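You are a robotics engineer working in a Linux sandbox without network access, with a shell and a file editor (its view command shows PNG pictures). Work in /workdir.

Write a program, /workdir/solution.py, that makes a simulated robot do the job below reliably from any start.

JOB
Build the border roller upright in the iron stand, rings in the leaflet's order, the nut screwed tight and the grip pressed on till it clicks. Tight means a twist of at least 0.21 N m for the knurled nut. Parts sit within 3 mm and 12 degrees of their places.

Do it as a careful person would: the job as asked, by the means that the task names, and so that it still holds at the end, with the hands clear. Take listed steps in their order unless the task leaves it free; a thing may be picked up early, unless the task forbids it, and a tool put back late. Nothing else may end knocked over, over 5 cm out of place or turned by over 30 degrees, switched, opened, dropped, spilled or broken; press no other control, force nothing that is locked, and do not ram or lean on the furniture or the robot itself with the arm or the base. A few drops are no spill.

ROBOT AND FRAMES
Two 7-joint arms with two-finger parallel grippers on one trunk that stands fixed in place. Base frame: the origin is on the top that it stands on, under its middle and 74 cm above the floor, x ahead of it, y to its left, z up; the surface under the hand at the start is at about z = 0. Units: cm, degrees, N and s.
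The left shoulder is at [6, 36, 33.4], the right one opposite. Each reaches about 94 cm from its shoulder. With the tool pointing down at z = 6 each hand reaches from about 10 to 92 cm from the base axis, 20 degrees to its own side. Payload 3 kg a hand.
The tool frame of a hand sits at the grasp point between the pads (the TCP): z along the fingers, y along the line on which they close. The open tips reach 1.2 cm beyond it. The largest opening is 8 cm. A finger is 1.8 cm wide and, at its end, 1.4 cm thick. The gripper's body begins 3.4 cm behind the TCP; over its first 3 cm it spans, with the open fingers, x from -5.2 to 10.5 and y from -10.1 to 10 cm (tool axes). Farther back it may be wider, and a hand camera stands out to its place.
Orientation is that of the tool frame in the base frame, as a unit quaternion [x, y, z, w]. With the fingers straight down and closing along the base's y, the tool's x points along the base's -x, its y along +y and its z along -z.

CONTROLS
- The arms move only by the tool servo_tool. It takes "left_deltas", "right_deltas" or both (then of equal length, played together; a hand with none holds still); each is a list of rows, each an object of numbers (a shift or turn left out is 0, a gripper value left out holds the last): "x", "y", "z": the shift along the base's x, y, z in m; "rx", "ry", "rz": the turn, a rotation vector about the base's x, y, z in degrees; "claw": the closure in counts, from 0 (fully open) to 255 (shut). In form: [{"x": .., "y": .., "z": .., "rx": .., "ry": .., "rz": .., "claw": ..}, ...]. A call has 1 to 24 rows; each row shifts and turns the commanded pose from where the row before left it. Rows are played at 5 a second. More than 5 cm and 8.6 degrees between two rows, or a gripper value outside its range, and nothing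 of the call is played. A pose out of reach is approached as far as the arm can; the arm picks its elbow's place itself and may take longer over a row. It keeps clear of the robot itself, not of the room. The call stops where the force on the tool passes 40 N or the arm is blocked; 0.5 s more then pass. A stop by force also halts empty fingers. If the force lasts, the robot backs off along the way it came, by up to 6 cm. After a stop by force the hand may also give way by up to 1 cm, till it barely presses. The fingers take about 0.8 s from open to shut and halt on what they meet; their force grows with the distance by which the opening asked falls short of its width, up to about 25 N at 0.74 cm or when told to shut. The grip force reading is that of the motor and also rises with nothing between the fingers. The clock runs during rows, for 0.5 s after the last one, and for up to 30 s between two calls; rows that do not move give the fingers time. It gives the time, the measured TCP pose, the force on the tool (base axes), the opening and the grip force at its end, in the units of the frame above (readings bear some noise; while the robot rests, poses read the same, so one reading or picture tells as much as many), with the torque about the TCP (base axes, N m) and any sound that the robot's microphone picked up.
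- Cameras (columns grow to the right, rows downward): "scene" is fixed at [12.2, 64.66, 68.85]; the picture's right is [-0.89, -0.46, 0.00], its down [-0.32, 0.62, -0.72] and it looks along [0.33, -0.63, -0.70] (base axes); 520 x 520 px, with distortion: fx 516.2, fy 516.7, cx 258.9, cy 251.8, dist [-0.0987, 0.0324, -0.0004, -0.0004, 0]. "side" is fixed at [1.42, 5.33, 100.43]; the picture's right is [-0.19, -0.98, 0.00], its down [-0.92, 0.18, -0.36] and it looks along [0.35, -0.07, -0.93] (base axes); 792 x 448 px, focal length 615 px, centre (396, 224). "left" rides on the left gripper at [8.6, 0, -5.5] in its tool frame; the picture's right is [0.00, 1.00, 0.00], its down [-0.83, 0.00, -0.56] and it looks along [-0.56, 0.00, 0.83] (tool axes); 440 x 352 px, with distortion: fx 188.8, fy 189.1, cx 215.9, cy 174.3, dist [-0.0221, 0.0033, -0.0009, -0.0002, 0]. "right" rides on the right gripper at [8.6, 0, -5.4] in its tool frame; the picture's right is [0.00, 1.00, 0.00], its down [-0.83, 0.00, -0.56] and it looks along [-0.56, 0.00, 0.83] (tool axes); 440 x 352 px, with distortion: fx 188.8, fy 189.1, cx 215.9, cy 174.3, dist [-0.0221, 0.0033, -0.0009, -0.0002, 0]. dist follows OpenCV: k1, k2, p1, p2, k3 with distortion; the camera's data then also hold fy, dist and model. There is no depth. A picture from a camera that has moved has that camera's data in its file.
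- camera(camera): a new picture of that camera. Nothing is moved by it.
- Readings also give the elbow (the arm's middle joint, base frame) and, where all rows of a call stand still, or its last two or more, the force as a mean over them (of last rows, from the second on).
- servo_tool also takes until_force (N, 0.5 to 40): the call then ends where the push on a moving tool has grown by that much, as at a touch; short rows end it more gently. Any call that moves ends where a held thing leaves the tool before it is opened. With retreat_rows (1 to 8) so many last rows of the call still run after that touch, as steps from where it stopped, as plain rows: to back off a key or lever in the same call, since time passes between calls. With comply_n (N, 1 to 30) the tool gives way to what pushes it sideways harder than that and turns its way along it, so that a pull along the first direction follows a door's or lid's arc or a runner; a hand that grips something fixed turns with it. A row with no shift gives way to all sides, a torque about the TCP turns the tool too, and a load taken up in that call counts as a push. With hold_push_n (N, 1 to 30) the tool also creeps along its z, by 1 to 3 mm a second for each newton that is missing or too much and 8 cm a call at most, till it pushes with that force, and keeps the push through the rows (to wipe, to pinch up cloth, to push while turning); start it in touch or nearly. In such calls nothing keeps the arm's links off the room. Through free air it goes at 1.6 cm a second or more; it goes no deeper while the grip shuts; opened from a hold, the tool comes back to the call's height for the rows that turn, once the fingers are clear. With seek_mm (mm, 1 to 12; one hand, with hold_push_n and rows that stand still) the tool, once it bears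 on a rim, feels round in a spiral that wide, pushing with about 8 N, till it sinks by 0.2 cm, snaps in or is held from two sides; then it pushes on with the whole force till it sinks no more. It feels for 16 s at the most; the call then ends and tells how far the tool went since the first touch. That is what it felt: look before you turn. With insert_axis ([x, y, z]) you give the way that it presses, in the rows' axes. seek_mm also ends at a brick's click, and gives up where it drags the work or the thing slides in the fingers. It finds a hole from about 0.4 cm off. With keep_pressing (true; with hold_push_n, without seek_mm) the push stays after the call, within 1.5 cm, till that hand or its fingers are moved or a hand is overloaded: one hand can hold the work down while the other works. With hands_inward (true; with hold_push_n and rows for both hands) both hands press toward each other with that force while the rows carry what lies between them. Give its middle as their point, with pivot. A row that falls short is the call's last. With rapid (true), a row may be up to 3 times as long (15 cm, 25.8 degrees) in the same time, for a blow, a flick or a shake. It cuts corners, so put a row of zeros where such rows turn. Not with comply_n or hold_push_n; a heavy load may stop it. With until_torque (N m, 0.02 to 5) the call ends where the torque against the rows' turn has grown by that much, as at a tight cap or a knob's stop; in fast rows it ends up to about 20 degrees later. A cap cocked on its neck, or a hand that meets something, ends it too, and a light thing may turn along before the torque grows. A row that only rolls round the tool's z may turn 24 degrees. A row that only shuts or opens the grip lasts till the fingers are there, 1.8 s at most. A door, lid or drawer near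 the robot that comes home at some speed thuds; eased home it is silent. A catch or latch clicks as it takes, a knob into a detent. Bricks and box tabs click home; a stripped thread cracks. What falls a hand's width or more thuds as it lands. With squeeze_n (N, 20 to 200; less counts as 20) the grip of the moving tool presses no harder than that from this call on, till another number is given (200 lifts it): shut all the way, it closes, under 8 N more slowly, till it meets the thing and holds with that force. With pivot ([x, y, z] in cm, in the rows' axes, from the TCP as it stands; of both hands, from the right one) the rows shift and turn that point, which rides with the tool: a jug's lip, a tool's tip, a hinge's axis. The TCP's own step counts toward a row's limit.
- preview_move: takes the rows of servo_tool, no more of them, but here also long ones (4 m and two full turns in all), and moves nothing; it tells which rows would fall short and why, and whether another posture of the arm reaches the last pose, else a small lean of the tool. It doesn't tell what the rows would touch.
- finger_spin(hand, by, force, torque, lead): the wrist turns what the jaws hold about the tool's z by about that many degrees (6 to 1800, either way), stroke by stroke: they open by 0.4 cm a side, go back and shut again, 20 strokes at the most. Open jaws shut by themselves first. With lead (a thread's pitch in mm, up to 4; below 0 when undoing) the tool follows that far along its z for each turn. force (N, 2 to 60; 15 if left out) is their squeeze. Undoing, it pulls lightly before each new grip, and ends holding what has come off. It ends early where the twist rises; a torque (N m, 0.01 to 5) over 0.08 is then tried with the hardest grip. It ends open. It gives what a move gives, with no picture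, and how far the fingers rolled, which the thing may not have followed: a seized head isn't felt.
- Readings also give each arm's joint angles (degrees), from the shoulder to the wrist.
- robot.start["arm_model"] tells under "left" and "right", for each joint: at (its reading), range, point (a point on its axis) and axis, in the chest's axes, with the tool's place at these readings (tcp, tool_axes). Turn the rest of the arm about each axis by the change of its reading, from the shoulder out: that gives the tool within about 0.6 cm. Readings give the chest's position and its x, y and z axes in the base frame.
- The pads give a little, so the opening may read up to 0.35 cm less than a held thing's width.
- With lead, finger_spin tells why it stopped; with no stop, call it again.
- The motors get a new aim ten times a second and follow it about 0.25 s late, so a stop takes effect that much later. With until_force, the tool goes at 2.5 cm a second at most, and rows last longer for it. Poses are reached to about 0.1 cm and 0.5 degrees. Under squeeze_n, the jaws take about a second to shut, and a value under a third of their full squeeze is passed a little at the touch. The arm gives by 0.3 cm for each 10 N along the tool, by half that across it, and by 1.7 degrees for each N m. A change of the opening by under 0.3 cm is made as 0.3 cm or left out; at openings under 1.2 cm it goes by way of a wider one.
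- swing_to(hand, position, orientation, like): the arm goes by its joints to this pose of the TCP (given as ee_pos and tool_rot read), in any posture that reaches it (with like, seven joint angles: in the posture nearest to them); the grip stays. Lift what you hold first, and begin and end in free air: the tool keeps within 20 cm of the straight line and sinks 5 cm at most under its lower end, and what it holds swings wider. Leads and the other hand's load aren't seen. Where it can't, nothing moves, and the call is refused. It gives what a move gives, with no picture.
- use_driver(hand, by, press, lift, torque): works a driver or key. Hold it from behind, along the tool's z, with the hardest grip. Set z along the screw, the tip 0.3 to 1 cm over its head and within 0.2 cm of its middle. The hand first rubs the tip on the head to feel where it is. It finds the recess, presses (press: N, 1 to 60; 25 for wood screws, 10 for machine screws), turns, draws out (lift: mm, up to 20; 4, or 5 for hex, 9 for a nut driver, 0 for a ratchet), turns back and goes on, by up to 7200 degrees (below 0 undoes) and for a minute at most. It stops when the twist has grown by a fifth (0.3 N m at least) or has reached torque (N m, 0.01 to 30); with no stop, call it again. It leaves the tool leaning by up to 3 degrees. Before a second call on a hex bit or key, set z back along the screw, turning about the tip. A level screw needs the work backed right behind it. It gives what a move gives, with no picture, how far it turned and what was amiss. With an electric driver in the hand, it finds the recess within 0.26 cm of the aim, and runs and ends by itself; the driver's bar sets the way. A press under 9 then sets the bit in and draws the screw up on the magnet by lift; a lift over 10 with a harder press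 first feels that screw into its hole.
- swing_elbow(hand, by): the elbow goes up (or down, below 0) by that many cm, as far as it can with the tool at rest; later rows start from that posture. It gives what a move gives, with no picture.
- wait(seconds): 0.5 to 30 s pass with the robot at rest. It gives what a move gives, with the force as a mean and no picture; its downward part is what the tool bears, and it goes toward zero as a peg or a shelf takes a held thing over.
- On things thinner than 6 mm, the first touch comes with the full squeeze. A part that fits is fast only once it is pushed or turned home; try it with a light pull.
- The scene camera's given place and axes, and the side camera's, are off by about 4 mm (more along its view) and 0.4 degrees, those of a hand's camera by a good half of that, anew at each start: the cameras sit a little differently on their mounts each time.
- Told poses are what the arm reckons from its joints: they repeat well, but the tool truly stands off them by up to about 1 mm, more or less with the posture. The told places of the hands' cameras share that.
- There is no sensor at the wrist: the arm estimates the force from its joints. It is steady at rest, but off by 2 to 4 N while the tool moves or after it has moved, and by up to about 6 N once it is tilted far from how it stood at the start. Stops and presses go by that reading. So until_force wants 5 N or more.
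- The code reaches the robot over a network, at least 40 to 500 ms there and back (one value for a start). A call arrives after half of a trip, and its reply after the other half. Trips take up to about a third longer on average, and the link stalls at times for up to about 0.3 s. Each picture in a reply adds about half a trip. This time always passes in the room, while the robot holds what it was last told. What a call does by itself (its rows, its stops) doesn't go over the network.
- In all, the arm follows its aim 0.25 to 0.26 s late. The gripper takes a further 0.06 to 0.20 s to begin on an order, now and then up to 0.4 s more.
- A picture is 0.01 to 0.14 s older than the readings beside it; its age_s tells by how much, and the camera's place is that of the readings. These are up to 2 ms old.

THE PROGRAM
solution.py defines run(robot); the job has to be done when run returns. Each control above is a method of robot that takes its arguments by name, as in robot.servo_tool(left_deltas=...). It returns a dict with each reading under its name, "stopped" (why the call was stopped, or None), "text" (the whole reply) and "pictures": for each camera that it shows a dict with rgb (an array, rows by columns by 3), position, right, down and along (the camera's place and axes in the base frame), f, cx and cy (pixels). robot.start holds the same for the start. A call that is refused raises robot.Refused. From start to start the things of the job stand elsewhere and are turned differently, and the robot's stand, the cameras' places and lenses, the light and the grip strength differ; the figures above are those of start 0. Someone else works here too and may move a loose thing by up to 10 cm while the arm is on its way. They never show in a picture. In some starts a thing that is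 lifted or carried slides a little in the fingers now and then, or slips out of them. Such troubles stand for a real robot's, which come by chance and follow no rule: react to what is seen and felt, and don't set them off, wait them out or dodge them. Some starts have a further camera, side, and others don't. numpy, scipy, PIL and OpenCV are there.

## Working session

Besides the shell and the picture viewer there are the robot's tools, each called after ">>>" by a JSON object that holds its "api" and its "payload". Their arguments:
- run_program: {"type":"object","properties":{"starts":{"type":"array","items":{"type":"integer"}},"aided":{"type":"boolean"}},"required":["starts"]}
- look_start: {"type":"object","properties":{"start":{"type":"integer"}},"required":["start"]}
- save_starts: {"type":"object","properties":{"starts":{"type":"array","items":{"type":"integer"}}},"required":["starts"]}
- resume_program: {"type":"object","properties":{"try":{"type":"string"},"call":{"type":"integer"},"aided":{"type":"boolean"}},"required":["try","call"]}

Start 0 reads:
clock: 0.0
left_ee_pos: [60.25, 22.79, 25.18]
left_tool_rot: [0.0, 1.0, 0.0, 0.0]
left_force: [0.0, 0.0, 0.0]
left_moment: [0.0, 0.0, 0.0]
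left_width: 8.0
left_finger_force: 0.0
left_joint angles: [8.6, 7.0, 5.2, 122.2, -0.8, 50.8, 14.2]
left_elbow: [17.81, 33.5, 63.8]
right_ee_pos: [49.88, -25.64, 35.73]
right_tool_rot: [0.0, 1.0, 0.0, 0.0]
right_force: [0.0, 0.0, 0.0]
right_moment: [0.0, 0.0, 0.0]
right_width: 8.0
right_finger_force: 0.1
right_joint angles: [4.8, -18.0, 7.8, 134.0, 2.7, 63.8, 11.1]
right_elbow: [3.9, -35.01, 65.99]
chest position: [0.01, 0.02, 33.4]
chest axes: [[1.0, 0.0, 0.0], [0.0, 1.0, 0.0], [0.0, 0.0, 1.0]]
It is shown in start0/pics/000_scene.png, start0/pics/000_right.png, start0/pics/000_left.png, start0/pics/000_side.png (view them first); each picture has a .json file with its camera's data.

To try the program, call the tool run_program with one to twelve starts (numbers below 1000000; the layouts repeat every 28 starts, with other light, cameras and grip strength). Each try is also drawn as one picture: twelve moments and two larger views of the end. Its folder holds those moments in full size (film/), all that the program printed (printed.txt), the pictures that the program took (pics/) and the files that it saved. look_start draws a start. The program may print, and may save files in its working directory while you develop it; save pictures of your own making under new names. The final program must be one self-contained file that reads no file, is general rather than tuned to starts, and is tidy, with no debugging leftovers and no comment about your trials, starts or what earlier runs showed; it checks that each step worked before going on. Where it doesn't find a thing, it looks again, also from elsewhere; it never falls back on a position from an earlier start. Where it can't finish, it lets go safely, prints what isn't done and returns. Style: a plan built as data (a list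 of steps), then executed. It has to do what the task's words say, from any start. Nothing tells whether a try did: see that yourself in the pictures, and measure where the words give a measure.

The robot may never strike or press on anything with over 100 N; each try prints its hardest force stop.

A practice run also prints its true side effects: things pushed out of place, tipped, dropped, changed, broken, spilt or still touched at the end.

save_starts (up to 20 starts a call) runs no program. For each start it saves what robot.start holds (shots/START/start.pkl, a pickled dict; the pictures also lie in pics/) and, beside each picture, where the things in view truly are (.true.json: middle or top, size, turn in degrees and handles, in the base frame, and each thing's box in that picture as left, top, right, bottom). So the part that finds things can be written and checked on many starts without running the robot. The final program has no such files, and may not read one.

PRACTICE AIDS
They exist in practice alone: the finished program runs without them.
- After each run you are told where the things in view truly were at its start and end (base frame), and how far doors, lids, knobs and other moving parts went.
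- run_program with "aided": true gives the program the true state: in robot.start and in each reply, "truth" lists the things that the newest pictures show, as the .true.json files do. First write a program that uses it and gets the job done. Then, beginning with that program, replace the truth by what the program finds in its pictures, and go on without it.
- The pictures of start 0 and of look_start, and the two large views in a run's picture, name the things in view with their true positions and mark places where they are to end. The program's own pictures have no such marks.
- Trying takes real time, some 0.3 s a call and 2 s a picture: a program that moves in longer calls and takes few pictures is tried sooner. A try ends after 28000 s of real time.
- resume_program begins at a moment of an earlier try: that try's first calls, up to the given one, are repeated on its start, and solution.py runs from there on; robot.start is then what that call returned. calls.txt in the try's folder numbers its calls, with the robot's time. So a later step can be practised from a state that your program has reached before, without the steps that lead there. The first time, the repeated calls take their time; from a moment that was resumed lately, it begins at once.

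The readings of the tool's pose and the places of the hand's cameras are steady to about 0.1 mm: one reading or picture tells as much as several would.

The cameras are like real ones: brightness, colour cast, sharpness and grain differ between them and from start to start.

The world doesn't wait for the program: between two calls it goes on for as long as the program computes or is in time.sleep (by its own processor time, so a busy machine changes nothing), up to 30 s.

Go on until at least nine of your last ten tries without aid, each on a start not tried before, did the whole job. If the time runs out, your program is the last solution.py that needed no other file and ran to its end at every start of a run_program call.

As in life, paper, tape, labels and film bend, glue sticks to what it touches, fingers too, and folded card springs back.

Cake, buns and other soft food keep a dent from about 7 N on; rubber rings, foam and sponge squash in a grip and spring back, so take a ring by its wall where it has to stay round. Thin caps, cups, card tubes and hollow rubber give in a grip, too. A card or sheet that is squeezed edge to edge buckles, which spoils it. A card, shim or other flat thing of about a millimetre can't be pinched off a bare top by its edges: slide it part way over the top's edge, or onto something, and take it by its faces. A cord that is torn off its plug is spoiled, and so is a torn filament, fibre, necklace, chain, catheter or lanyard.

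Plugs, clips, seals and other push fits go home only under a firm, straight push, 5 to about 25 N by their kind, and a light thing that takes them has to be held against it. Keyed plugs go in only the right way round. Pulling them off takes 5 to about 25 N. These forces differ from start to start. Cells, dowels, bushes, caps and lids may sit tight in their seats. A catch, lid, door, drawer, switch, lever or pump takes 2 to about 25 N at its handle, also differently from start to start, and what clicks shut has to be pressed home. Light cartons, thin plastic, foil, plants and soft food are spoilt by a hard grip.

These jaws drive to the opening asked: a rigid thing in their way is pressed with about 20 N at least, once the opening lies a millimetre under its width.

```bash
cd /workdir; ls -laR . | head -50; cat start0/pics/*.json; nproc; free -g; python3 -V
```

```text
.:
total 16
drwxr-xr-x  4 agent agent 4096 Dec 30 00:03 .
drwxr-xr-x 22 root  root  4096 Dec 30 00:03 ..
drwxr-xr-x  2 agent agent 4096 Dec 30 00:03 pics
drwxr-xr-x  3 agent agent 4096 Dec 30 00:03 start0

./pics:
total 8
drwxr-xr-x 2 agent agent 4096 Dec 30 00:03 .
drwxr-xr-x 4 agent agent 4096 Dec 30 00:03 ..

./start0:
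total 12
drwxr-xr-x 3 agent agent 4096 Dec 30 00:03 .
drwxr-xr-x 4 agent agent 4096 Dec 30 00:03 ..
drwxr-xr-x 2 agent agent 4096 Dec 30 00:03 pics

./start0/pics:
total 1328
drwxr-xr-x 2 agent agent   4096 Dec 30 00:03 .
drwxr-xr-x 3 agent agent   4096 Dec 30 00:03 ..
-rw-r--r-- 1 agent agent    273 Jan  1  1970 000_left.json
-rw-r--r-- 1 agent agent 208622 Jan  1  1970 000_left.png
-rw-r--r-- 1 agent agent    273 Jan  1  1970 000_right.json
-rw-r--r-- 1 agent agent 218085 Jan  1  1970 000_right.png
-rw-r--r-- 1 agent agent    275 Jan  1  1970 000_scene.json
-rw-r--r-- 1 agent agent 365854 Jan  1  1970 000_scene.png
-rw-r--r-- 1 agent agent    193 Jan  1  1970 000_side.json
-rw-r--r-- 1 agent agent 535378 Jan  1  1970 000_side.png
{"position": [51.79, 22.81, 30.75], "right": [-0.0008, 1.0, -0.001], "down": [0.8259, 0.0012, 0.5638], "along": [0.5638, -0.0004, -0.8259], "f": 188.8, "cx": 215.9, "cy": 174.3, "fy": 189.1, "dist": [-0.0221, 0.0033, -0.0009, -0.0002, 0], "model": "radial", "age_s": 0.077}{"position": [41.24, -25.59, 41.12], "right": [-0.0006, 1.0, 0.0001], "down": [0.8256, 0.0006, 0.5643], "along": [0.5643, 0.0004, -0.8256], "f": 188.8, "cx": 215.9, "cy": 174.3, "fy": 189.1, "dist": [-0.0221, 0.0033, -0.0009, -0.0002, 0], "model": "radial", "age_s": 0.096}{"position": [12.2, 64.66, 68.85], "right": [-0.8854, -0.4648, 0.0], "down": [-0.3246, 0.6183, -0.7158], "along": [0.3327, -0.6338, -0.6983], "f": 516.2, "cx": 258.9, "cy": 251.8, "fy": 516.7, "dist": [-0.0987, 0.0324, -0.0004, -0.0004, 0], "model": "radial", "age_s": 0.076}{"position": [1.42, 5.33, 100.43], "right": [-0.191, -0.9816, 0.0], "down": [-0.9168, 0.1784, -0.3574], "along": [0.3508, -0.0683, -0.934], "f": 615.4, "cx": 396.0, "cy": 224.0, "age_s": 0.093}2
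               total        used        free      shared  buff/cache   available
Mem:               3           0           3           0           0           3
Swap:              0           0           0
Python 3.13.15
```

View /workdir/start0/pics/000_scene.png

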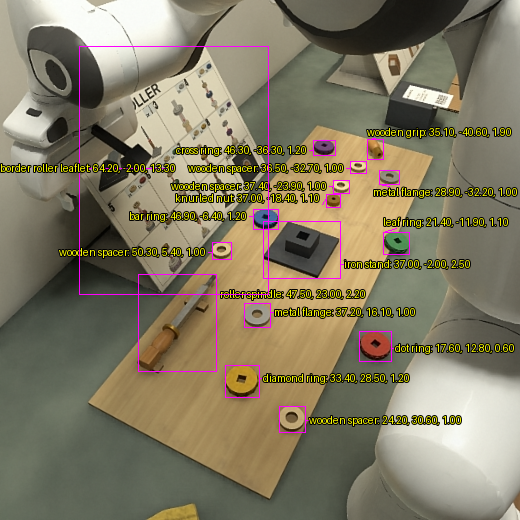

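View /workdir/start0/pics/000_side.png

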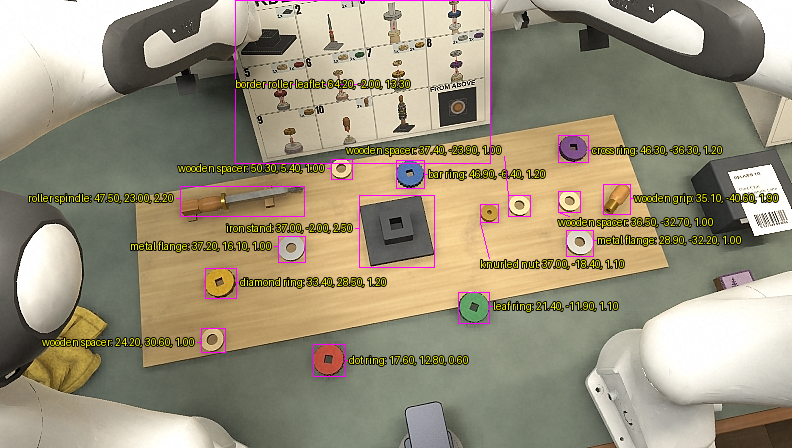

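View /workdir/start0/pics/000_left.png

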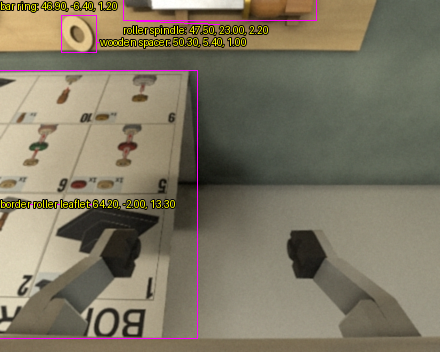

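View /workdir/start0/pics/000_right.png

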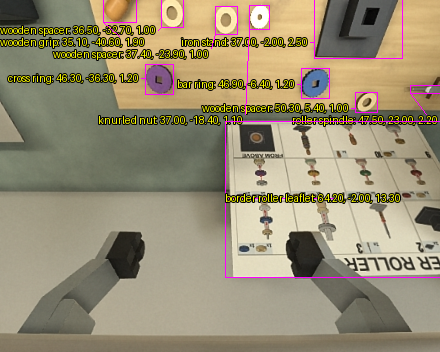

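>>> {"api": "save_starts", "payload": {"starts": [0,1,2,3,4,5,6,7,8,9,10,11,12,13]}}

```text
shots/0: start.pkl, pics/000_scene.true.json, pics/000_right.true.json, pics/000_left.true.json, pics/000_side.true.json
shots/1: start.pkl, pics/000_scene.true.json, pics/000_right.true.json, pics/000_left.true.json, pics/000_side.true.json
shots/2: start.pkl, pics/000_scene.true.json, pics/000_right.true.json, pics/000_left.true.json, pics/000_side.true.json
shots/3: start.pkl, pics/000_scene.true.json, pics/000_right.true.json, pics/000_left.true.json, pics/000_side.true.json
shots/4: start.pkl, pics/000_scene.true.json, pics/000_right.true.json, pics/000_left.true.json, pics/000_side.true.json
shots/5: start.pkl, pics/000_scene.true.json, pics/000_right.true.json, pics/000_left.true.json, pics/000_side.true.json
shots/6: start.pkl, pics/000_scene.true.json, pics/000_right.true.json, pics/000_left.true.json, pics/000_side.true.json
shots/7: start.pkl, pics/000_scene.true.json, pics/000_right.true.json, pics/000_left.true.json, pics/000_side.true.json
shots/8: start.pkl, pics/000_scene.true.json, pics/000_right.true.json, pics/000_left.true.json, pics/000_side.true.json
shots/9: start.pkl, pics/000_scene.true.json, pics/000_right.true.json, pics/000_left.true.json, pics/000_side.true.json
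shots/10: start.pkl, pics/000_scene.true.json, pics/000_right.true.json, pics/000_left.true.json, pics/000_side.true.json
shots/11: start.pkl, pics/000_scene.true.json, pics/000_right.true.json, pics/000_left.true.json, pics/000_side.true.json
shots/12: start.pkl, pics/000_scene.true.json, pics/000_right.true.json, pics/000_left.true.json, pics/000_side.true.json
shots/13: start.pkl, pics/000_scene.true.json, pics/000_right.true.json, pics/000_left.true.json, pics/000_side.true.json
```

```bash
cd /workdir; ls shots/*/pics | head -40; cat shots/0/pics/000_side.true.json; echo; python3 -c "
import pickle
d=pickle.load(open('shots/0/start.pkl','rb'))
for k,v in d.items():
    if k=='pictures':
        for c,p in v.items(): print(c,{a:(b.shape if hasattr(b,'shape') and a=='rgb' else b) for a,b in p.items()})
    else: print(k,repr(v))
"; pip list 2>/dev/null
```

```text
shots/0/pics:
000_left.json
000_left.png
000_left.true.json
000_right.json
000_right.png
000_right.true.json
000_scene.json
000_scene.png
000_scene.true.json
000_side.json
000_side.png
000_side.true.json

shots/1/pics:
000_left.json
000_left.png
000_left.true.json
000_right.json
000_right.png
000_right.true.json
000_scene.json
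000_scene.png
000_scene.true.json
000_side.json
000_side.png
000_side.true.json

shots/10/pics:
000_left.json
000_left.png
000_left.true.json
000_right.json
000_right.png
000_right.true.json
000_scene.json
000_scene.png
000_scene.true.json
000_side.json
000_side.png
{"time_s": 0.0, "things": [{"name": "iron stand", "centre": [37.0, -2.0, 2.5], "size": [11.0, 11.0, 3.8], "yaw": -90.0, "tilt": 0, "foot_top_z": [0.6, 4.4], "box": [359, 195, 434, 267]}, {"name": "roller spindle", "centre": [47.5, 23.0, 2.2], "size": [3.0, 3.0, 21.0], "yaw": -97.0, "tilt": 90, "foot_top_z": [0.7, 3.7], "box": [180, 186, 304, 216]}, {"name": "metal flange", "centre": [37.2, 16.1, 1.0], "size": [4.4, 4.4, 0.8], "yaw": -170.0, "tilt": 0, "foot_top_z": [0.6, 1.4], "box": [278, 236, 305, 262]}, {"name": "bar ring", "centre": [46.9, -6.4, 1.2], "size": [4.9, 4.9, 1.2], "yaw": 97.0, "tilt": 0, "foot_top_z": [0.6, 1.8], "box": [396, 160, 424, 188]}, {"name": "wooden spacer", "centre": [24.2, 30.6, 1.0], "size": [3.6, 3.6, 0.8], "yaw": -148.0, "tilt": 0, "foot_top_z": [0.6, 1.4], "box": [201, 328, 225, 352]}, {"name": "dot ring", "centre": [17.6, 12.8, 0.6], "size": [4.9, 4.9, 1.2], "yaw": 71.0, "tilt": 0, "foot_top_z": [0.0, 1.2], "box": [313, 344, 345, 376]}, {"name": "wooden spacer", "centre": [50.3, 5.4, 1.0], "size": [3.6, 3.6, 0.8], "yaw": -49.0, "tilt": 0, "foot_top_z": [0.6, 1.4], "box": [331, 159, 352, 179]}, {"name": "leaf ring", "centre": [21.4, -11.9, 1.1], "size": [4.9, 4.9, 1.2], "yaw": 56.0, "tilt": 12, "foot_top_z": [-0.2, 2.4], "box": [458, 292, 489, 323]}, {"name": "wooden spacer", "centre": [36.5, -32.7, 1.0], "size": [3.6, 3.6, 0.8], "yaw": -91.0, "tilt": 0, "foot_top_z": [0.6, 1.4], "box": [558, 191, 580, 212]}, {"name": "diamond ring", "centre": [33.4, 28.5, 1.2], "size": [4.9, 4.9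, 1.2], "yaw": -77.0, "tilt": 0, "foot_top_z": [0.6, 1.8], "box": [205, 268, 236, 298]}, {"name": "wooden spacer", "centre": [37.4, -23.9, 1.0], "size": [3.6, 3.6, 0.8], "yaw": 81.0, "tilt": 0, "foot_top_z": [0.6, 1.4], "box": [508, 195, 530, 216]}, {"name": "cross ring", "centre": [46.3, -36.3, 1.2], "size": [4.9, 4.9, 1.2], "yaw": 79.0, "tilt": 0, "foot_top_z": [0.6, 1.8], "box": [558, 135, 588, 162]}, {"name": "metal flange", "centre": [28.9, -32.2, 1.0], "size": [4.4, 4.4, 0.8], "yaw": -122.0, "tilt": 0, "foot_top_z": [0.6, 1.4], "box": [566, 230, 593, 256]}, {"name": "knurled nut", "centre": [37.0, -18.4, 1.1], "size": [3.0, 3.0, 1.0], "yaw": -1.0, "tilt": 0, "foot_top_z": [0.6, 1.6], "box": [480, 204, 498, 222]}, {"name": "wooden grip", "centre": [35.1, -40.6, 1.9], "size": [2.6, 2.6, 5.6], "yaw": 129.0, "tilt": 90, "foot_top_z": [0.6, 3.2], "box": [603, 184, 630, 214]}, {"name": "border roller leaflet", "centre": [64.2, -2.0, 13.3], "size": [42.0, 19.3, 26.5], "yaw": -90.0, "tilt": 0, "foot_top_z": [0.0, 26.5], "box": [235, 0, 490, 163]}]}
stopped None
text 'clock: 0.0\nleft_ee_pos: [60.25, 22.79, 25.18]\nleft_tool_rot: [0.0, 1.0, 0.0, 0.0]\nleft_force: [0.0, 0.0, 0.0]\nleft_moment: [0.0, 0.0, 0.0]\nleft_width: 8.0\nleft_finger_force: 0.0\nleft_joint angles: [8.6, 7.0, 5.2, 122.2, -0.8, 50.8, 14.2]\nleft_elbow: [17.81, 33.5, 63.8]\nright_ee_pos: [49.88, -25.64, 35.73]\nright_tool_rot: [0.0, 1.0, 0.0, 0.0]\nright_force: [0.0, 0.0, 0.0]\nright_moment: [0.0, 0.0, 0.0]\nright_width: 8.0\nright_finger_force: 0.1\nright_joint angles: [4.8, -18.0, 7.8, 134.0, 2.7, 63.8, 11.1]\nright_elbow: [3.9, -35.01, 65.99]\nchest position: [0.01, 0.02, 33.4]\nchest axes: [[1.0, 0.0, 0.0], [0.0, 1.0, 0.0], [0.0, 0.0, 1.0]]'
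clock 0.0
left_ee_pos [60.25, 22.79, 25.18]
left_tool_rot [0.0, 1.0, 0.0, 0.0]
left_force [0.0, 0.0, 0.0]
left_moment [0.0, 0.0, 0.0]
left_width 8.0
left_finger_force 0.0
left_joint angles [8.6, 7.0, 5.2, 122.2, -0.8, 50.8, 14.2]
left_elbow [17.81, 33.5, 63.8]
right_ee_pos [49.88, -25.64, 35.73]
right_tool_rot [0.0, 1.0, 0.0, 0.0]
right_force [0.0, 0.0, 0.0]
right_moment [0.0, 0.0, 0.0]
right_width 8.0
right_finger_force 0.1
right_joint angles [4.8, -18.0, 7.8, 134.0, 2.7, 63.8, 11.1]
right_elbow [3.9, -35.01, 65.99]
chest position [0.01, 0.02, 33.4]
chest axes [[1.0, 0.0, 0.0], [0.0, 1.0, 0.0], [0.0, 0.0, 1.0]]
scene {'position': array([12.2 , 64.66, 68.85]), 'right': array([-0.8854, -0.4648,  0.    ]), 'down': array([-0.3246,  0.6183, -0.7158]), 'along': array([ 0.3327, -0.6338, -0.6983]), 'f': 516.2, 'cx': 258.9, 'cy': 251.8, 'fy': 516.7, 'dist': array([-0.0987,  0.0324, -0.0004, -0.0004,  0.    ]), 'model': 'radial', 'age_s': 0.076, 'rgb': (520, 520, 3)}
right {'position': array([ 41.24, -25.59,  41.12]), 'right': array([-6.e-04,  1.e+00,  1.e-04]), 'down': array([8.256e-01, 6.000e-04, 5.643e-01]), 'along': array([ 5.643e-01,  4.000e-04, -8.256e-01]), 'f': 188.8, 'cx': 215.9, 'cy': 174.3, 'fy': 189.1, 'dist': array([-0.0221,  0.0033, -0.0009, -0.0002,  0.    ]), 'model': 'radial', 'age_s': 0.096, 'rgb': (352, 440, 3)}
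left {'position': array([51.79, 22.81, 30.75]), 'right': array([-8.e-04,  1.e+00, -1.e-03]), 'down': array([0.8259, 0.0012, 0.5638]), 'along': array([ 5.638e-01, -4.000e-04, -8.259e-01]), 'f': 188.8, 'cx': 215.9, 'cy': 174.3, 'fy': 189.1, 'dist': array([-0.0221,  0.0033, -0.0009, -0.0002,  0.    ]), 'model': 'radial', 'age_s': 0.077, 'rgb': (352, 440, 3)}
side {'position': array([  1.42,   5.33, 100.43]), 'right': array([-0.191 , -0.9816,  0.    ]), 'down': array([-0.9168,  0.1784, -0.3574]), 'along': array([ 0.3508, -0.0683, -0.934 ]), 'f': 615.4, 'cx': 396.0, 'cy': 224.0, 'age_s': 0.093, 'rgb': (448, 792, 3)}
arm_model {'left': {'at': [8.62, 7.03, 5.16, 122.16, -0.77, 50.81, 14.25], 'range': [[-164.0, 164.0], [-99.0, 99.0], [-164.0, 164.0], [6.0, 174.0], [-164.0, 164.0], [-33.0, 179.0], [-209.0, 119.0]], 'point': [[6.0, 36.0, 0.0], [6.0, 36.0, 0.0], [9.82, 35.42, 31.37], [17.78, 33.46, 30.36], [51.71, 24.96, 12.5], [51.71, 24.96, 12.5], [60.24, 22.79, 1.81]], 'axis': [[0.0, 0.0, -1.0], [0.1499, 0.9887, 0.0], [-0.121, 0.0184, -0.9925], [0.2375, 0.9713, -0.011], [-0.7515, 0.1909, 0.6316], [0.2458, 0.9693, -0.0006], [-0.0003, 0.0007, 1.0]], 'slides': [False, False, False, False, False, False, False], 'tcp': [60.25, 22.79, -8.19], 'tool_axes': [[-1.0, -0.0003, -0.0003], [-0.0003, 1.0, -0.0007], [0.0003, -0.0007, -1.0]]}, 'right': {'at': [4.82, -17.97, 7.84, 134.04, 2.69, 63.77, 11.08], 'range': [[-164.0, 164.0], [-99.0, 99.0], [-164.0, 164.0], [6.0, 174.0], [-164.0, 164.0], [-33.0, 179.0], [-209.0, 119.0]], 'point': [[6.0, -36.0, 0.0], [6.0, -36.0, 0.0], [-3.72, -36.82, 30.06], [3.93, -35.04, 32.58], [41.24, -27.33, 23.03], [41.24, -27.33, 23.03], [49.88, -25.64, 12.33]], 'axis': [[0.0, 0.0, 1.0], [-0.0841, 0.9965, 0.0], [-0.3075, -0.0259, 0.9512], [-0.2126, 0.9762, -0.0421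], [0.8805, 0.1727, -0.4414], [-0.1925, 0.9813, 0.0], [0.0006, 0.0001, -1.0]], 'slides': [False, False, False, False, False, False, False], 'tcp': [49.89, -25.64, 2.33], 'tool_axes': [[-1.0, -0.0002, -0.0006], [-0.0002, 1.0, 0.0001], [0.0006, 0.0001, -1.0]]}}
```

>>> {"api": "save_starts", "payload": {"starts": [14,15,16,17,18,19,20,21,22,23,24,25,26,27]}}

```text
shots/14: start.pkl, pics/000_scene.true.json, pics/000_right.true.json, pics/000_left.true.json, pics/000_side.true.json
shots/15: start.pkl, pics/000_scene.true.json, pics/000_right.true.json, pics/000_left.true.json, pics/000_side.true.json
shots/16: start.pkl, pics/000_scene.true.json, pics/000_right.true.json, pics/000_left.true.json, pics/000_side.true.json
shots/17: start.pkl, pics/000_scene.true.json, pics/000_right.true.json, pics/000_left.true.json, pics/000_side.true.json
shots/18: start.pkl, pics/000_scene.true.json, pics/000_right.true.json, pics/000_left.true.json, pics/000_side.true.json
shots/19: start.pkl, pics/000_scene.true.json, pics/000_right.true.json, pics/000_left.true.json, pics/000_side.true.json
shots/20: start.pkl, pics/000_scene.true.json, pics/000_right.true.json, pics/000_left.true.json, pics/000_side.true.json
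shots/21: start.pkl, pics/000_scene.true.json, pics/000_right.true.json, pics/000_left.true.json, pics/000_side.true.json
shots/22: start.pkl, pics/000_scene.true.json, pics/000_right.true.json, pics/000_left.true.json, pics/000_side.true.json
shots/23: start.pkl, pics/000_scene.true.json, pics/000_right.true.json, pics/000_left.true.json, pics/000_side.true.json
shots/24: start.pkl, pics/000_scene.true.json, pics/000_right.true.json, pics/000_left.true.json, pics/000_side.true.json
shots/25: start.pkl, pics/000_scene.true.json, pics/000_right.true.json, pics/000_left.true.json, pics/000_side.true.json
shots/26: start.pkl, pics/000_scene.true.json, pics/000_right.true.json, pics/000_left.true.json, pics/000_side.true.json
shots/27: start.pkl, pics/000_scene.true.json, pics/000_right.true.json, pics/000_left.true.json, pics/000_side.true.json
```

```bash
cd /workdir; python3 -c "
import cv2,scipy,numpy,PIL;print(cv2.__version__,scipy.__version__,numpy.__version__,PIL.__version__)"
cat > lay.py <<'E'
import json,glob,pickle,os
for s in range(28):
    if not os.path.exists(f'shots/{s}'): continue
    d=pickle.load(open(f'shots/{s}/start.pkl','rb'))
    th={}
    for f in glob.glob(f'shots/{s}/pics/*.true.json'):
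        for t in json.load(open(f))['things']:
            th[(t['name'],tuple(t['centre']))]=t
    print('==',s,list(d['pictures']),d['left_ee_pos'],d['right_ee_pos'],d['chest position'],d['chest axes'][0])
    if s<6:
      for k,t in sorted(th.items()): print('   ',t['name'],t['centre'],t['size'],t['yaw'],t['tilt'],t['foot_top_z'],{a:b for a,b in t.items() if a not in('name','centre','size','yaw','tilt','foot_top_z','box')})
E
python3 lay.py
```

```text
4.12.0 1.16.1 2.3.5 12.3.0
== 0 ['scene', 'right', 'left', 'side'] [60.25, 22.79, 25.18] [49.88, -25.64, 35.73] [0.01, 0.02, 33.4] [1.0, 0.0, 0.0]
    bar ring [46.9, -6.4, 1.2] [4.9, 4.9, 1.2] 97.0 0 [0.6, 1.8] {}
    border roller leaflet [64.2, -2.0, 13.3] [42.0, 19.3, 26.5] -90.0 0 [0.0, 26.5] {}
    cross ring [46.3, -36.3, 1.2] [4.9, 4.9, 1.2] 79.0 0 [0.6, 1.8] {}
    diamond ring [33.4, 28.5, 1.2] [4.9, 4.9, 1.2] -77.0 0 [0.6, 1.8] {}
    dot ring [17.6, 12.8, 0.6] [4.9, 4.9, 1.2] 71.0 0 [0.0, 1.2] {}
    iron stand [37.0, -2.0, 2.5] [11.0, 11.0, 3.8] -90.0 0 [0.6, 4.4] {}
    knurled nut [37.0, -18.4, 1.1] [3.0, 3.0, 1.0] -1.0 0 [0.6, 1.6] {}
    leaf ring [21.4, -11.9, 1.1] [4.9, 4.9, 1.2] 56.0 12 [-0.2, 2.4] {}
    metal flange [28.9, -32.2, 1.0] [4.4, 4.4, 0.8] -122.0 0 [0.6, 1.4] {}
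    metal flange [37.2, 16.1, 1.0] [4.4, 4.4, 0.8] -170.0 0 [0.6, 1.4] {}
    roller spindle [47.5, 23.0, 2.2] [3.0, 3.0, 21.0] -97.0 90 [0.7, 3.7] {}
    wooden grip [35.1, -40.6, 1.9] [2.6, 2.6, 5.6] 129.0 90 [0.6, 3.2] {}
    wooden spacer [24.2, 30.6, 1.0] [3.6, 3.6, 0.8] -148.0 0 [0.6, 1.4] {}
    wooden spacer [36.5, -32.7, 1.0] [3.6, 3.6, 0.8] -91.0 0 [0.6, 1.4] {}
    wooden spacer [37.4, -23.9, 1.0] [3.6, 3.6, 0.8] 81.0 0 [0.6, 1.4] {}
    wooden spacer [50.3, 5.4, 1.0] [3.6, 3.6, 0.8] -49.0 0 [0.6, 1.4] {}
== 1 ['scene', 'right', 'left', 'side'] [66.98, 5.36, 25.2] [40.51, -46.39, 34.31] [-0.01, -0.03, 33.41] [1.0, 0.0004, 0.0]
    bar ring [41.9, -32.5, 1.2] [4.9, 4.9, 1.2] -97.0 0 [0.6, 1.8] {}
    border roller leaflet [65.2, -9.3, 13.3] [42.0, 19.3, 26.5] -90.0 0 [0.0, 26.5] {}
    cross ring [25.6, -40.4, 1.2] [4.9, 4.9, 1.2] -41.0 0 [0.6, 1.8] {}
    diamond ring [27.4, 10.9, 1.2] [4.9, 4.9, 1.2] -163.0 0 [0.6, 1.8] {}
    dot ring [31.2, 24.3, 1.2] [4.9, 4.9, 1.2] 144.0 0 [0.6, 1.8] {}
    iron stand [37.0, -12.0, 2.5] [11.0, 11.0, 3.8] -90.0 0 [0.6, 4.4] {}
    knurled nut [40.5, -22.3, 1.1] [3.0, 3.0, 1.0] 32.0 0 [0.6, 1.6] {}
    leaf ring [26.6, -21.6, 1.2] [4.9, 4.9, 1.2] 17.0 0 [0.6, 1.8] {}
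    metal flange [31.3, -49.5, 1.0] [4.4, 4.4, 0.8] -17.0 0 [0.6, 1.4] {}
    metal flange [41.6, 1.7, 1.0] [4.4, 4.4, 0.8] -101.0 0 [0.6, 1.4] {}
    roller spindle [47.5, 13.0, 2.2] [3.0, 3.0, 21.0] -97.0 90 [0.7, 3.7] {}
    wooden grip [50.1, -41.0, 1.9] [2.6, 2.6, 5.6] -88.0 90 [0.6, 3.2] {}
    wooden spacer [9.7, 8.7, 0.4] [3.6, 3.6, 0.8] -41.0 0 [0.0, 0.8] {}
    wooden spacer [28.3, -31.5, 1.0] [3.6, 3.6, 0.8] 83.0 0 [0.6, 1.4] {}
    wooden spacer [49.0, -2.0, 1.0] [3.6, 3.6, 0.8] 6.0 0 [0.6, 1.4] {}
    wooden spacer [49.2, -15.9, 1.0] [3.6, 3.6, 0.8] -68.0 0 [0.6, 1.4] {}
== 2 ['scene', 'right', 'left', 'side'] [48.45, 2.69, 28.13] [41.57, -52.0, 31.43] [0.0, 0.0, 33.41] [1.0, 0.0004, 0.0]
    bar ring [39.9, -28.4, 1.2] [4.9, 4.9, 1.2] -60.0 0 [0.6, 1.8] {}
    border roller leaflet [59.2, -7.0, 13.3] [42.0, 19.3, 26.5] -90.0 0 [0.0, 26.5] {}
    cross ring [20.1, -44.4, 1.2] [4.9, 4.9, 1.2] -19.0 0 [0.6, 1.8] {}
    diamond ring [9.7, 10.9, 0.6] [4.9, 4.9, 1.2] -32.0 0 [0.0, 1.2] {}
    dot ring [30.9, 26.1, 1.2] [4.9, 4.9, 1.2] -122.0 0 [0.6, 1.8] {}
    iron stand [31.6, -10.0, 2.5] [11.0, 11.0, 3.8] -115.0 0 [0.6, 4.4] {}
    knurled nut [44.6, -8.2, 1.1] [3.0, 3.0, 1.0] 78.0 0 [0.6, 1.6] {}
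    leaf ring [12.7, -7.6, 0.6] [4.9, 4.9, 1.2] 167.0 0 [0.0, 1.2] {}
    metal flange [31.8, -46.3, 1.0] [4.4, 4.4, 0.8] 44.0 0 [0.6, 1.4] {}
    metal flange [36.6, 13.3, 1.0] [4.4, 4.4, 0.8] -172.0 0 [0.6, 1.4] {}
    roller spindle [42.5, 18.0, 2.2] [3.0, 3.0, 21.0] -100.0 90 [0.7, 3.7] {}
    wooden grip [38.0, -43.2, 1.9] [2.6, 2.6, 5.6] -155.0 90 [0.6, 3.2] {}
    wooden spacer [8.1, 24.2, 0.4] [3.6, 3.6, 0.8] -117.0 0 [0.0, 0.8] {}
    wooden spacer [17.2, -28.9, 1.0] [3.6, 3.6, 0.8] 104.0 0 [0.6, 1.4] {}
    wooden spacer [36.8, -21.3, 1.0] [3.6, 3.6, 0.8] 21.0 0 [0.6, 1.4] {}
    wooden spacer [43.2, -1.4, 1.0] [3.6, 3.6, 0.8] -73.0 0 [0.6, 1.4] {}
== 3 ['scene', 'right', 'left', 'side'] [64.7, 17.98, 25.65] [47.85, -39.51, 35.64] [-0.01, 0.0, 33.43] [1.0, 0.0004, 0.0]
    bar ring [41.6, -27.7, 1.2] [4.9, 4.9, 1.2] -86.0 0 [0.6, 1.8] {}
    border roller leaflet [64.6, -4.9, 13.3] [42.0, 19.3, 26.5] -91.0 0 [0.0, 26.5] {}
    cross ring [23.4, -43.1, 1.2] [4.9, 4.9, 1.2] -100.0 0 [0.6, 1.8] {}
    diamond ring [11.0, 15.2, 0.6] [4.9, 4.9, 1.2] 78.0 0 [0.0, 1.2] {}
    dot ring [36.9, 19.9, 1.2] [4.9, 4.9, 1.2] -178.0 0 [0.6, 1.8] {}
    iron stand [37.4, -6.2, 2.5] [11.0, 11.0, 3.8] -90.0 0 [0.6, 4.4] {}
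    knurled nut [50.6, -7.5, 1.1] [3.0, 3.0, 1.0] 84.0 0 [0.6, 1.6] {}
    leaf ring [27.4, -4.6, 1.2] [4.9, 4.9, 1.2] 173.0 0 [0.6, 1.8] {}
    metal flange [22.7, -28.4, 1.0] [4.4, 4.4, 0.8] 168.0 0 [0.6, 1.4] {}
    metal flange [44.9, -15.5, 1.0] [4.4, 4.4, 0.8] 1.0 0 [0.6, 1.4] {}
    roller spindle [48.1, 18.7, 2.2] [3.0, 3.0, 21.0] -101.0 90 [0.7, 3.7] {}
    wooden grip [51.6, -34.4, 1.9] [2.6, 2.6, 5.6] -25.0 90 [0.6, 3.2] {}
    wooden spacer [21.9, 8.1, 0.8] [3.6, 3.6, 0.8] 110.0 15 [-0.1, 1.8] {}
    wooden spacer [37.9, 11.0, 1.0] [3.6, 3.6, 0.8] -173.0 0 [0.6, 1.4] {}
    wooden spacer [42.9, -41.8, 1.0] [3.6, 3.6, 0.8] 155.0 0 [0.6, 1.4] {}
    wooden spacer [48.2, -24.2, 1.0] [3.6, 3.6, 0.8] 84.0 0 [0.6, 1.4] {}
== 4 ['scene', 'right', 'left', 'side'] [50.03, 14.54, 35.61] [55.17, -29.0, 31.61] [-0.0, 0.01, 33.4] [1.0, 0.0, 0.0]
    bar ring [49.7, -14.9, 1.2] [4.9, 4.9, 1.2] 52.0 0 [0.6, 1.8] {}
    border roller leaflet [64.8, 8.5, 13.3] [42.0, 19.3, 26.5] -89.0 0 [0.0, 26.5] {}
    cross ring [32.4, -32.6, 1.2] [4.9, 4.9, 1.2] -91.0 0 [0.6, 1.8] {}
    diamond ring [26.3, 18.6, 1.2] [4.9, 4.9, 1.2] 16.0 0 [0.6, 1.8] {}
    dot ring [36.2, 35.3, 1.2] [4.9, 4.9, 1.2] 5.0 0 [0.6, 1.8] {}
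    iron stand [37.0, -2.0, 2.5] [11.0, 11.0, 3.8] -90.0 0 [0.6, 4.4] {}
    knurled nut [51.0, 3.7, 1.1] [3.0, 3.0, 1.0] -134.0 0 [0.6, 1.6] {}
    leaf ring [25.4, 1.7, 1.2] [4.9, 4.9, 1.2] 149.0 0 [0.6, 1.8] {}
    metal flange [37.5, 20.5, 1.0] [4.4, 4.4, 0.8] -90.0 0 [0.6, 1.4] {}
    metal flange [45.8, -35.0, 1.0] [4.4, 4.4, 0.8] 109.0 0 [0.6, 1.4] {}
    roller spindle [47.5, 23.0, 2.2] [3.0, 3.0, 21.0] -100.0 90 [0.7, 3.7] {}
    wooden grip [39.2, -30.7, 1.9] [2.6, 2.6, 5.6] 15.0 90 [0.6, 3.2] {}
    wooden spacer [28.4, 34.6, 1.0] [3.6, 3.6, 0.8] 6.0 0 [0.6, 1.4] {}
    wooden spacer [33.9, -19.3, 1.0] [3.6, 3.6, 0.8] 172.0 0 [0.6, 1.4] {}
    wooden spacer [39.7, -11.5, 1.0] [3.6, 3.6, 0.8] -23.0 0 [0.6, 1.4] {}
    wooden spacer [41.0, 10.6, 1.0] [3.6, 3.6, 0.8] 44.0 0 [0.6, 1.4] {}
== 5 ['scene', 'right', 'left', 'side'] [62.1, 23.6, 34.46] [55.57, -22.48, 35.51] [-0.01, -0.01, 33.4] [1.0, 0.0004, 0.0]
    bar ring [48.5, -6.0, 1.2] [4.9, 4.9, 1.2] 52.0 0 [0.6, 1.8] {}
    border roller leaflet [64.4, 0.7, 13.3] [42.0, 19.3, 26.5] -91.0 0 [0.0, 26.5] {}
    cross ring [25.2, -17.2, 1.2] [4.9, 4.9, 1.2] 98.0 0 [0.6, 1.8] {}
    diamond ring [22.4, 13.2, 1.2] [4.9, 4.9, 1.2] -13.0 0 [0.6, 1.8] {}
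    dot ring [16.1, 21.0, 0.6] [4.9, 4.9, 1.2] 18.0 0 [0.0, 1.2] {}
    iron stand [37.0, -2.0, 2.5] [11.0, 11.0, 3.8] -90.0 0 [0.6, 4.4] {}
    knurled nut [43.4, -18.3, 1.1] [3.0, 3.0, 1.0] 45.0 0 [0.6, 1.6] {}
    leaf ring [20.3, -3.7, 1.0] [4.9, 4.9, 1.2] 46.0 8 [-0.1, 2.1] {}
    metal flange [31.6, -25.1, 1.0] [4.4, 4.4, 0.8] 140.0 0 [0.6, 1.4] {}
    metal flange [36.5, 18.4, 1.0] [4.4, 4.4, 0.8] 38.0 0 [0.6, 1.4] {}
    roller spindle [47.5, 23.0, 2.2] [3.0, 3.0, 21.0] -96.0 90 [0.7, 3.7] {}
    wooden grip [36.2, -41.9, 1.9] [2.6, 2.6, 5.6] 154.0 90 [0.6, 3.2] {}
    wooden spacer [26.2, -39.7, 1.0] [3.6, 3.6, 0.8] -14.0 0 [0.6, 1.4] {}
    wooden spacer [28.3, 27.0, 1.0] [3.6, 3.6, 0.8] -33.0 0 [0.6, 1.4] {}
    wooden spacer [38.0, -15.0, 1.0] [3.6, 3.6, 0.8] -90.0 0 [0.6, 1.4] {}
    wooden spacer [50.0, 5.0, 1.0] [3.6, 3.6, 0.8] 75.0 0 [0.6, 1.4] {}
== 6 ['scene', 'right', 'left', 'side'] [65.76, 19.12, 34.93] [49.13, -35.62, 27.2] [-0.0, -0.02, 33.42] [1.0, 0.0004, 0.0]
== 7 ['scene', 'right', 'left', 'side'] [55.28, 8.87, 32.25] [54.2, -35.27, 35.45] [-0.01, -0.01, 33.41] [1.0, 0.0004, 0.0]
== 8 ['scene', 'right', 'left', 'side'] [55.77, -4.9, 31.14] [48.82, -46.15, 28.89] [-0.0, -0.01, 33.38] [1.0, 0.0004, 0.0]
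== 9 ['scene', 'right', 'left', 'side'] [48.53, -1.03, 32.87] [46.06, -42.62, 34.4] [-0.01, 0.01, 33.39] [1.0, 0.0004, 0.0]
== 10 ['scene', 'right', 'left', 'side'] [55.51, 7.3, 29.11] [50.46, -44.34, 27.37] [-0.0, 0.02, 33.42] [1.0, 0.0004, 0.0]
== 11 ['scene', 'right', 'left', 'side'] [63.37, 15.37, 35.17] [54.85, -26.08, 28.97] [-0.01, 0.01, 33.38] [1.0, 0.0004, 0.0]
== 12 ['scene', 'right', 'left', 'side'] [50.06, 26.17, 28.24] [61.08, -16.95, 35.69] [-0.0, 0.0, 33.4] [1.0, 0.0, 0.0]
== 13 ['scene', 'right', 'left', 'side'] [60.72, 10.52, 35.62] [44.37, -35.85, 32.33] [-0.0, 0.0, 33.4] [1.0, 0.0, 0.0]
== 14 ['scene', 'right', 'left', 'side'] [64.11, 19.42, 34.43] [54.38, -21.94, 30.67] [-0.0, -0.01, 33.41] [1.0, 0.0004, 0.0]
== 15 ['scene', 'right', 'left', 'side'] [57.26, 14.45, 29.81] [51.92, -27.24, 35.55] [-0.01, 0.0, 33.39] [1.0, 0.0, 0.0]
== 16 ['scene', 'right', 'left', 'side'] [66.88, 18.45, 31.76] [54.35, -29.48, 35.05] [0.0, -0.0, 33.39] [1.0, 0.0, 0.0]
== 17 ['scene', 'right', 'left', 'side'] [53.48, 9.21, 33.88] [52.82, -31.29, 30.2] [-0.0, -0.0, 33.4] [1.0, 0.0, 0.0]
== 18 ['scene', 'right', 'left', 'side'] [57.21, 14.58, 31.71] [55.34, -30.19, 29.67] [-0.03, -0.02, 33.4] [1.0, 0.0, 0.0]
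== 19 ['scene', 'right', 'left', 'side'] [62.51, 19.41, 29.15] [62.11, -27.7, 25.5] [0.0, 0.01, 33.4] [1.0, 0.0004, 0.0]
== 20 ['scene', 'right', 'left', 'side'] [52.96, 10.64, 33.14] [51.9, -35.71, 33.7] [-0.0, -0.01, 33.4] [1.0, 0.0004, 0.0]
== 21 ['scene', 'right', 'left', 'side'] [55.05, -3.02, 26.99] [36.24, -39.92, 29.85] [0.0, 0.0, 33.4] [1.0, 0.0004, 0.0]
== 22 ['scene', 'right', 'left', 'side'] [64.08, 3.61, 28.26] [44.46, -46.46, 32.02] [-0.01, 0.02, 33.41] [1.0, 0.0004, 0.0]
== 23 ['scene', 'right', 'left', 'side'] [56.63, 21.57, 35.67] [50.81, -28.9, 25.72] [0.0, 0.0, 33.39] [1.0, 0.0004, 0.0]
== 24 ['scene', 'right', 'left', 'side'] [57.2, 3.17, 28.31] [53.89, -42.5, 32.34] [0.02, -0.0, 33.41] [1.0, 0.0004, 0.0]
== 25 ['scene', 'right', 'left', 'side'] [64.48, -5.79, 29.01] [46.37, -40.11, 33.53] [-0.0, -0.0, 33.41] [1.0, 0.0004, 0.0]
== 26 ['scene', 'right', 'left', 'side'] [51.45, 21.87, 25.1] [48.07, -26.41, 29.85] [0.01, 0.0, 33.38] [1.0, 0.0, 0.0]
== 27 ['scene', 'right', 'left', 'side'] [61.35, 21.02, 31.47] [48.78, -27.28, 28.25] [0.0, -0.02, 33.4] [1.0, 0.0, 0.0]
```

```bash
cd /workdir; mkdir -p tmp; cat > mont.py <<'E'
import pickle,cv2,numpy as np,sys
def load(s): return pickle.load(open(f'shots/{s}/start.pkl','rb'))
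for cam,n,c in(('side',6,2),('scene',9,3)):
  for k in range(0,28,n):
    ims=[load(s)['pictures'][cam]['rgb'].copy() for s in range(k,min(28,k+n))]
    for i,im in enumerate(ims): cv2.putText(im,str(k+i),(5,25),0,1,(255,0,0),2)
    sh=max(i.shape[0] for i in ims),max(i.shape[1] for i in ims)
    ims=[cv2.copyMakeBorder(i,0,sh[0]-i.shape[0],0,sh[1]-i.shape[1],0) for i in ims]
    while len(ims)%c: ims.append(ims[0]*0)
    m=np.vstack([np.hstack(ims[i:i+c]) for i in range(0,len(ims),c)])
    cv2.imwrite(f'tmp/{cam}_{k}.png',m[...,::-1])
E
python3 mont.py; ls tmp; python3 - <<'E'
import pickle
for s in range(28):
    d=pickle.load(open(f'/workdir/shots/{s}/start.pkl','rb'))
    print(s,[(c,p['rgb'].shape[:2],p['f'],list(map(float,p['position']))) for c,p in d['pictures'].items() if c in('scene','side')], d['pictures']['left']['f'],d['pictures']['left']['rgb'].shape)
E
```

```text
scene_0.png
scene_18.png
scene_27.png
scene_9.png
side_0.png
side_12.png
side_18.png
side_24.png
side_6.png
0 [('scene', (520, 520), 516.2, [12.2, 64.66, 68.85]), ('side', (448, 792), 615.4, [1.42, 5.33, 100.43])] 188.8 (352, 440, 3)
1 [('scene', (520, 520), 470.4, [-11.89, 33.2, 79.2]), ('side', (448, 792), 615.4, [-12.48, 1.69, 132.36])] 188.8 (352, 440, 3)
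2 [('scene', (520, 520), 530.2, [48.02, 64.99, 64.51]), ('side', (448, 792), 373.9, [-1.07, 12.72, 108.06])] 188.8 (352, 440, 3)
3 [('scene', (520, 520), 544.2, [12.72, -75.08, 81.96]), ('side', (448, 792), 408.8, [10.92, -5.14, 110.34])] 188.8 (352, 440, 3)
4 [('scene', (520, 520), 574.0, [31.75, 59.6, 88.21]), ('side', (448, 792), 615.4, [12.1, -6.91, 108.62])] 188.8 (352, 440, 3)
5 [('scene', (520, 520), 482.9, [2.62, -71.23, 75.48]), ('side', (448, 792), 532.2, [10.03, -9.5, 107.55])] 188.8 (352, 440, 3)
6 [('scene', (520, 520), 544.5, [6.94, -68.28, 76.36]), ('side', (448, 792), 521.6, [10.95, 11.85, 103.68])] 188.8 (352, 440, 3)
7 [('scene', (520, 520), 585.9, [31.22, 52.75, 91.57]), ('side', (448, 792), 607.2, [1.99, -3.92, 106.0])] 188.8 (352, 440, 3)
8 [('scene', (520, 520), 639.2, [12.51, -108.13, 95.97]), ('side', (448, 792), 433.1, [0.04, 7.98, 100.59])] 188.8 (352, 440, 3)
9 [('scene', (520, 520), 522.5, [3.35, -85.99, 62.98]), ('side', (448, 792), 469.4, [-0.13, 0.23, 102.9])] 188.8 (352, 440, 3)
10 [('scene', (520, 520), 639.2, [-0.77, -105.03, 97.6]), ('side', (448, 792), 615.4, [-3.41, -3.63, 138.02])] 188.8 (352, 440, 3)
11 [('scene', (520, 520), 571.6, [11.13, -75.06, 64.08]), ('side', (448, 792), 551.1, [11.24, -3.53, 104.8])] 188.8 (352, 440, 3)
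12 [('scene', (520, 520), 530.2, [15.35, -80.06, 55.67]), ('side', (448, 792), 566.1, [18.92, 2.48, 108.94])] 188.8 (352, 440, 3)
13 [('scene', (520, 520), 520.6, [42.42, 67.16, 71.66]), ('side', (448, 792), 378.4, [12.06, 10.35, 107.7])] 188.8 (352, 440, 3)
14 [('scene', (520, 520), 510.7, [40.4, -68.8, 73.78]), ('side', (448, 792), 396.5, [-0.94, 14.55, 101.57])] 188.8 (352, 440, 3)
15 [('scene', (520, 520), 522.6, [0.23, -68.87, 77.11]), ('side', (448, 792), 524.8, [25.36, 2.88, 109.03])] 188.8 (352, 440, 3)
16 [('scene', (520, 520), 487.7, [37.36, -74.69, 64.53]), ('side', (448, 792), 419.1, [-6.04, 8.17, 104.75])] 188.8 (352, 440, 3)
17 [('scene', (520, 520), 549.1, [9.22, -71.52, 77.16]), ('side', (448, 792), 411.2, [-7.81, 10.45, 103.09])] 188.8 (352, 440, 3)
18 [('scene', (520, 520), 495.3, [14.28, -74.72, 71.84]), ('side', (448, 792), 497.7, [8.25, 3.56, 106.31])] 188.8 (352, 440, 3)
19 [('scene', (520, 520), 526.4, [11.04, 72.29, 60.15]), ('side', (448, 792), 568.4, [7.92, -7.83, 103.55])] 188.8 (352, 440, 3)
20 [('scene', (520, 520), 482.7, [12.56, 73.5, 68.82]), ('side', (448, 792), 615.4, [4.24, -0.98, 107.16])] 188.8 (352, 440, 3)
21 [('scene', (520, 520), 639.2, [48.25, 52.7, 80.73]), ('side', (448, 792), 509.6, [-4.55, 0.53, 104.74])] 188.8 (352, 440, 3)
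22 [('scene', (520, 520), 547.5, [9.91, -89.09, 64.18]), ('side', (448, 792), 426.6, [0.58, -6.2, 105.67])] 188.8 (352, 440, 3)
23 [('scene', (520, 520), 575.8, [15.85, -69.27, 73.49]), ('side', (448, 792), 454.3, [4.78, -0.4, 108.11])] 188.8 (352, 440, 3)
24 [('scene', (520, 520), 472.5, [33.52, 54.83, 78.67]), ('side', (448, 792), 615.4, [-8.48, 2.19, 135.66])] 188.8 (352, 440, 3)
25 [('scene', (520, 520), 504.8, [7.31, -67.16, 82.63]), ('side', (448, 792), 615.4, [-5.85, 7.15, 132.32])] 188.8 (352, 440, 3)
26 [('scene', (520, 520), 524.4, [4.51, -66.68, 76.73]), ('side', (448, 792), 615.4, [16.04, 3.88, 107.17])] 188.8 (352, 440, 3)
27 [('scene', (520, 520), 556.7, [8.5, 74.87, 62.99]), ('side', (448, 792), 457.6, [-1.89, 3.87, 101.29])] 188.8 (352, 440, 3)
```

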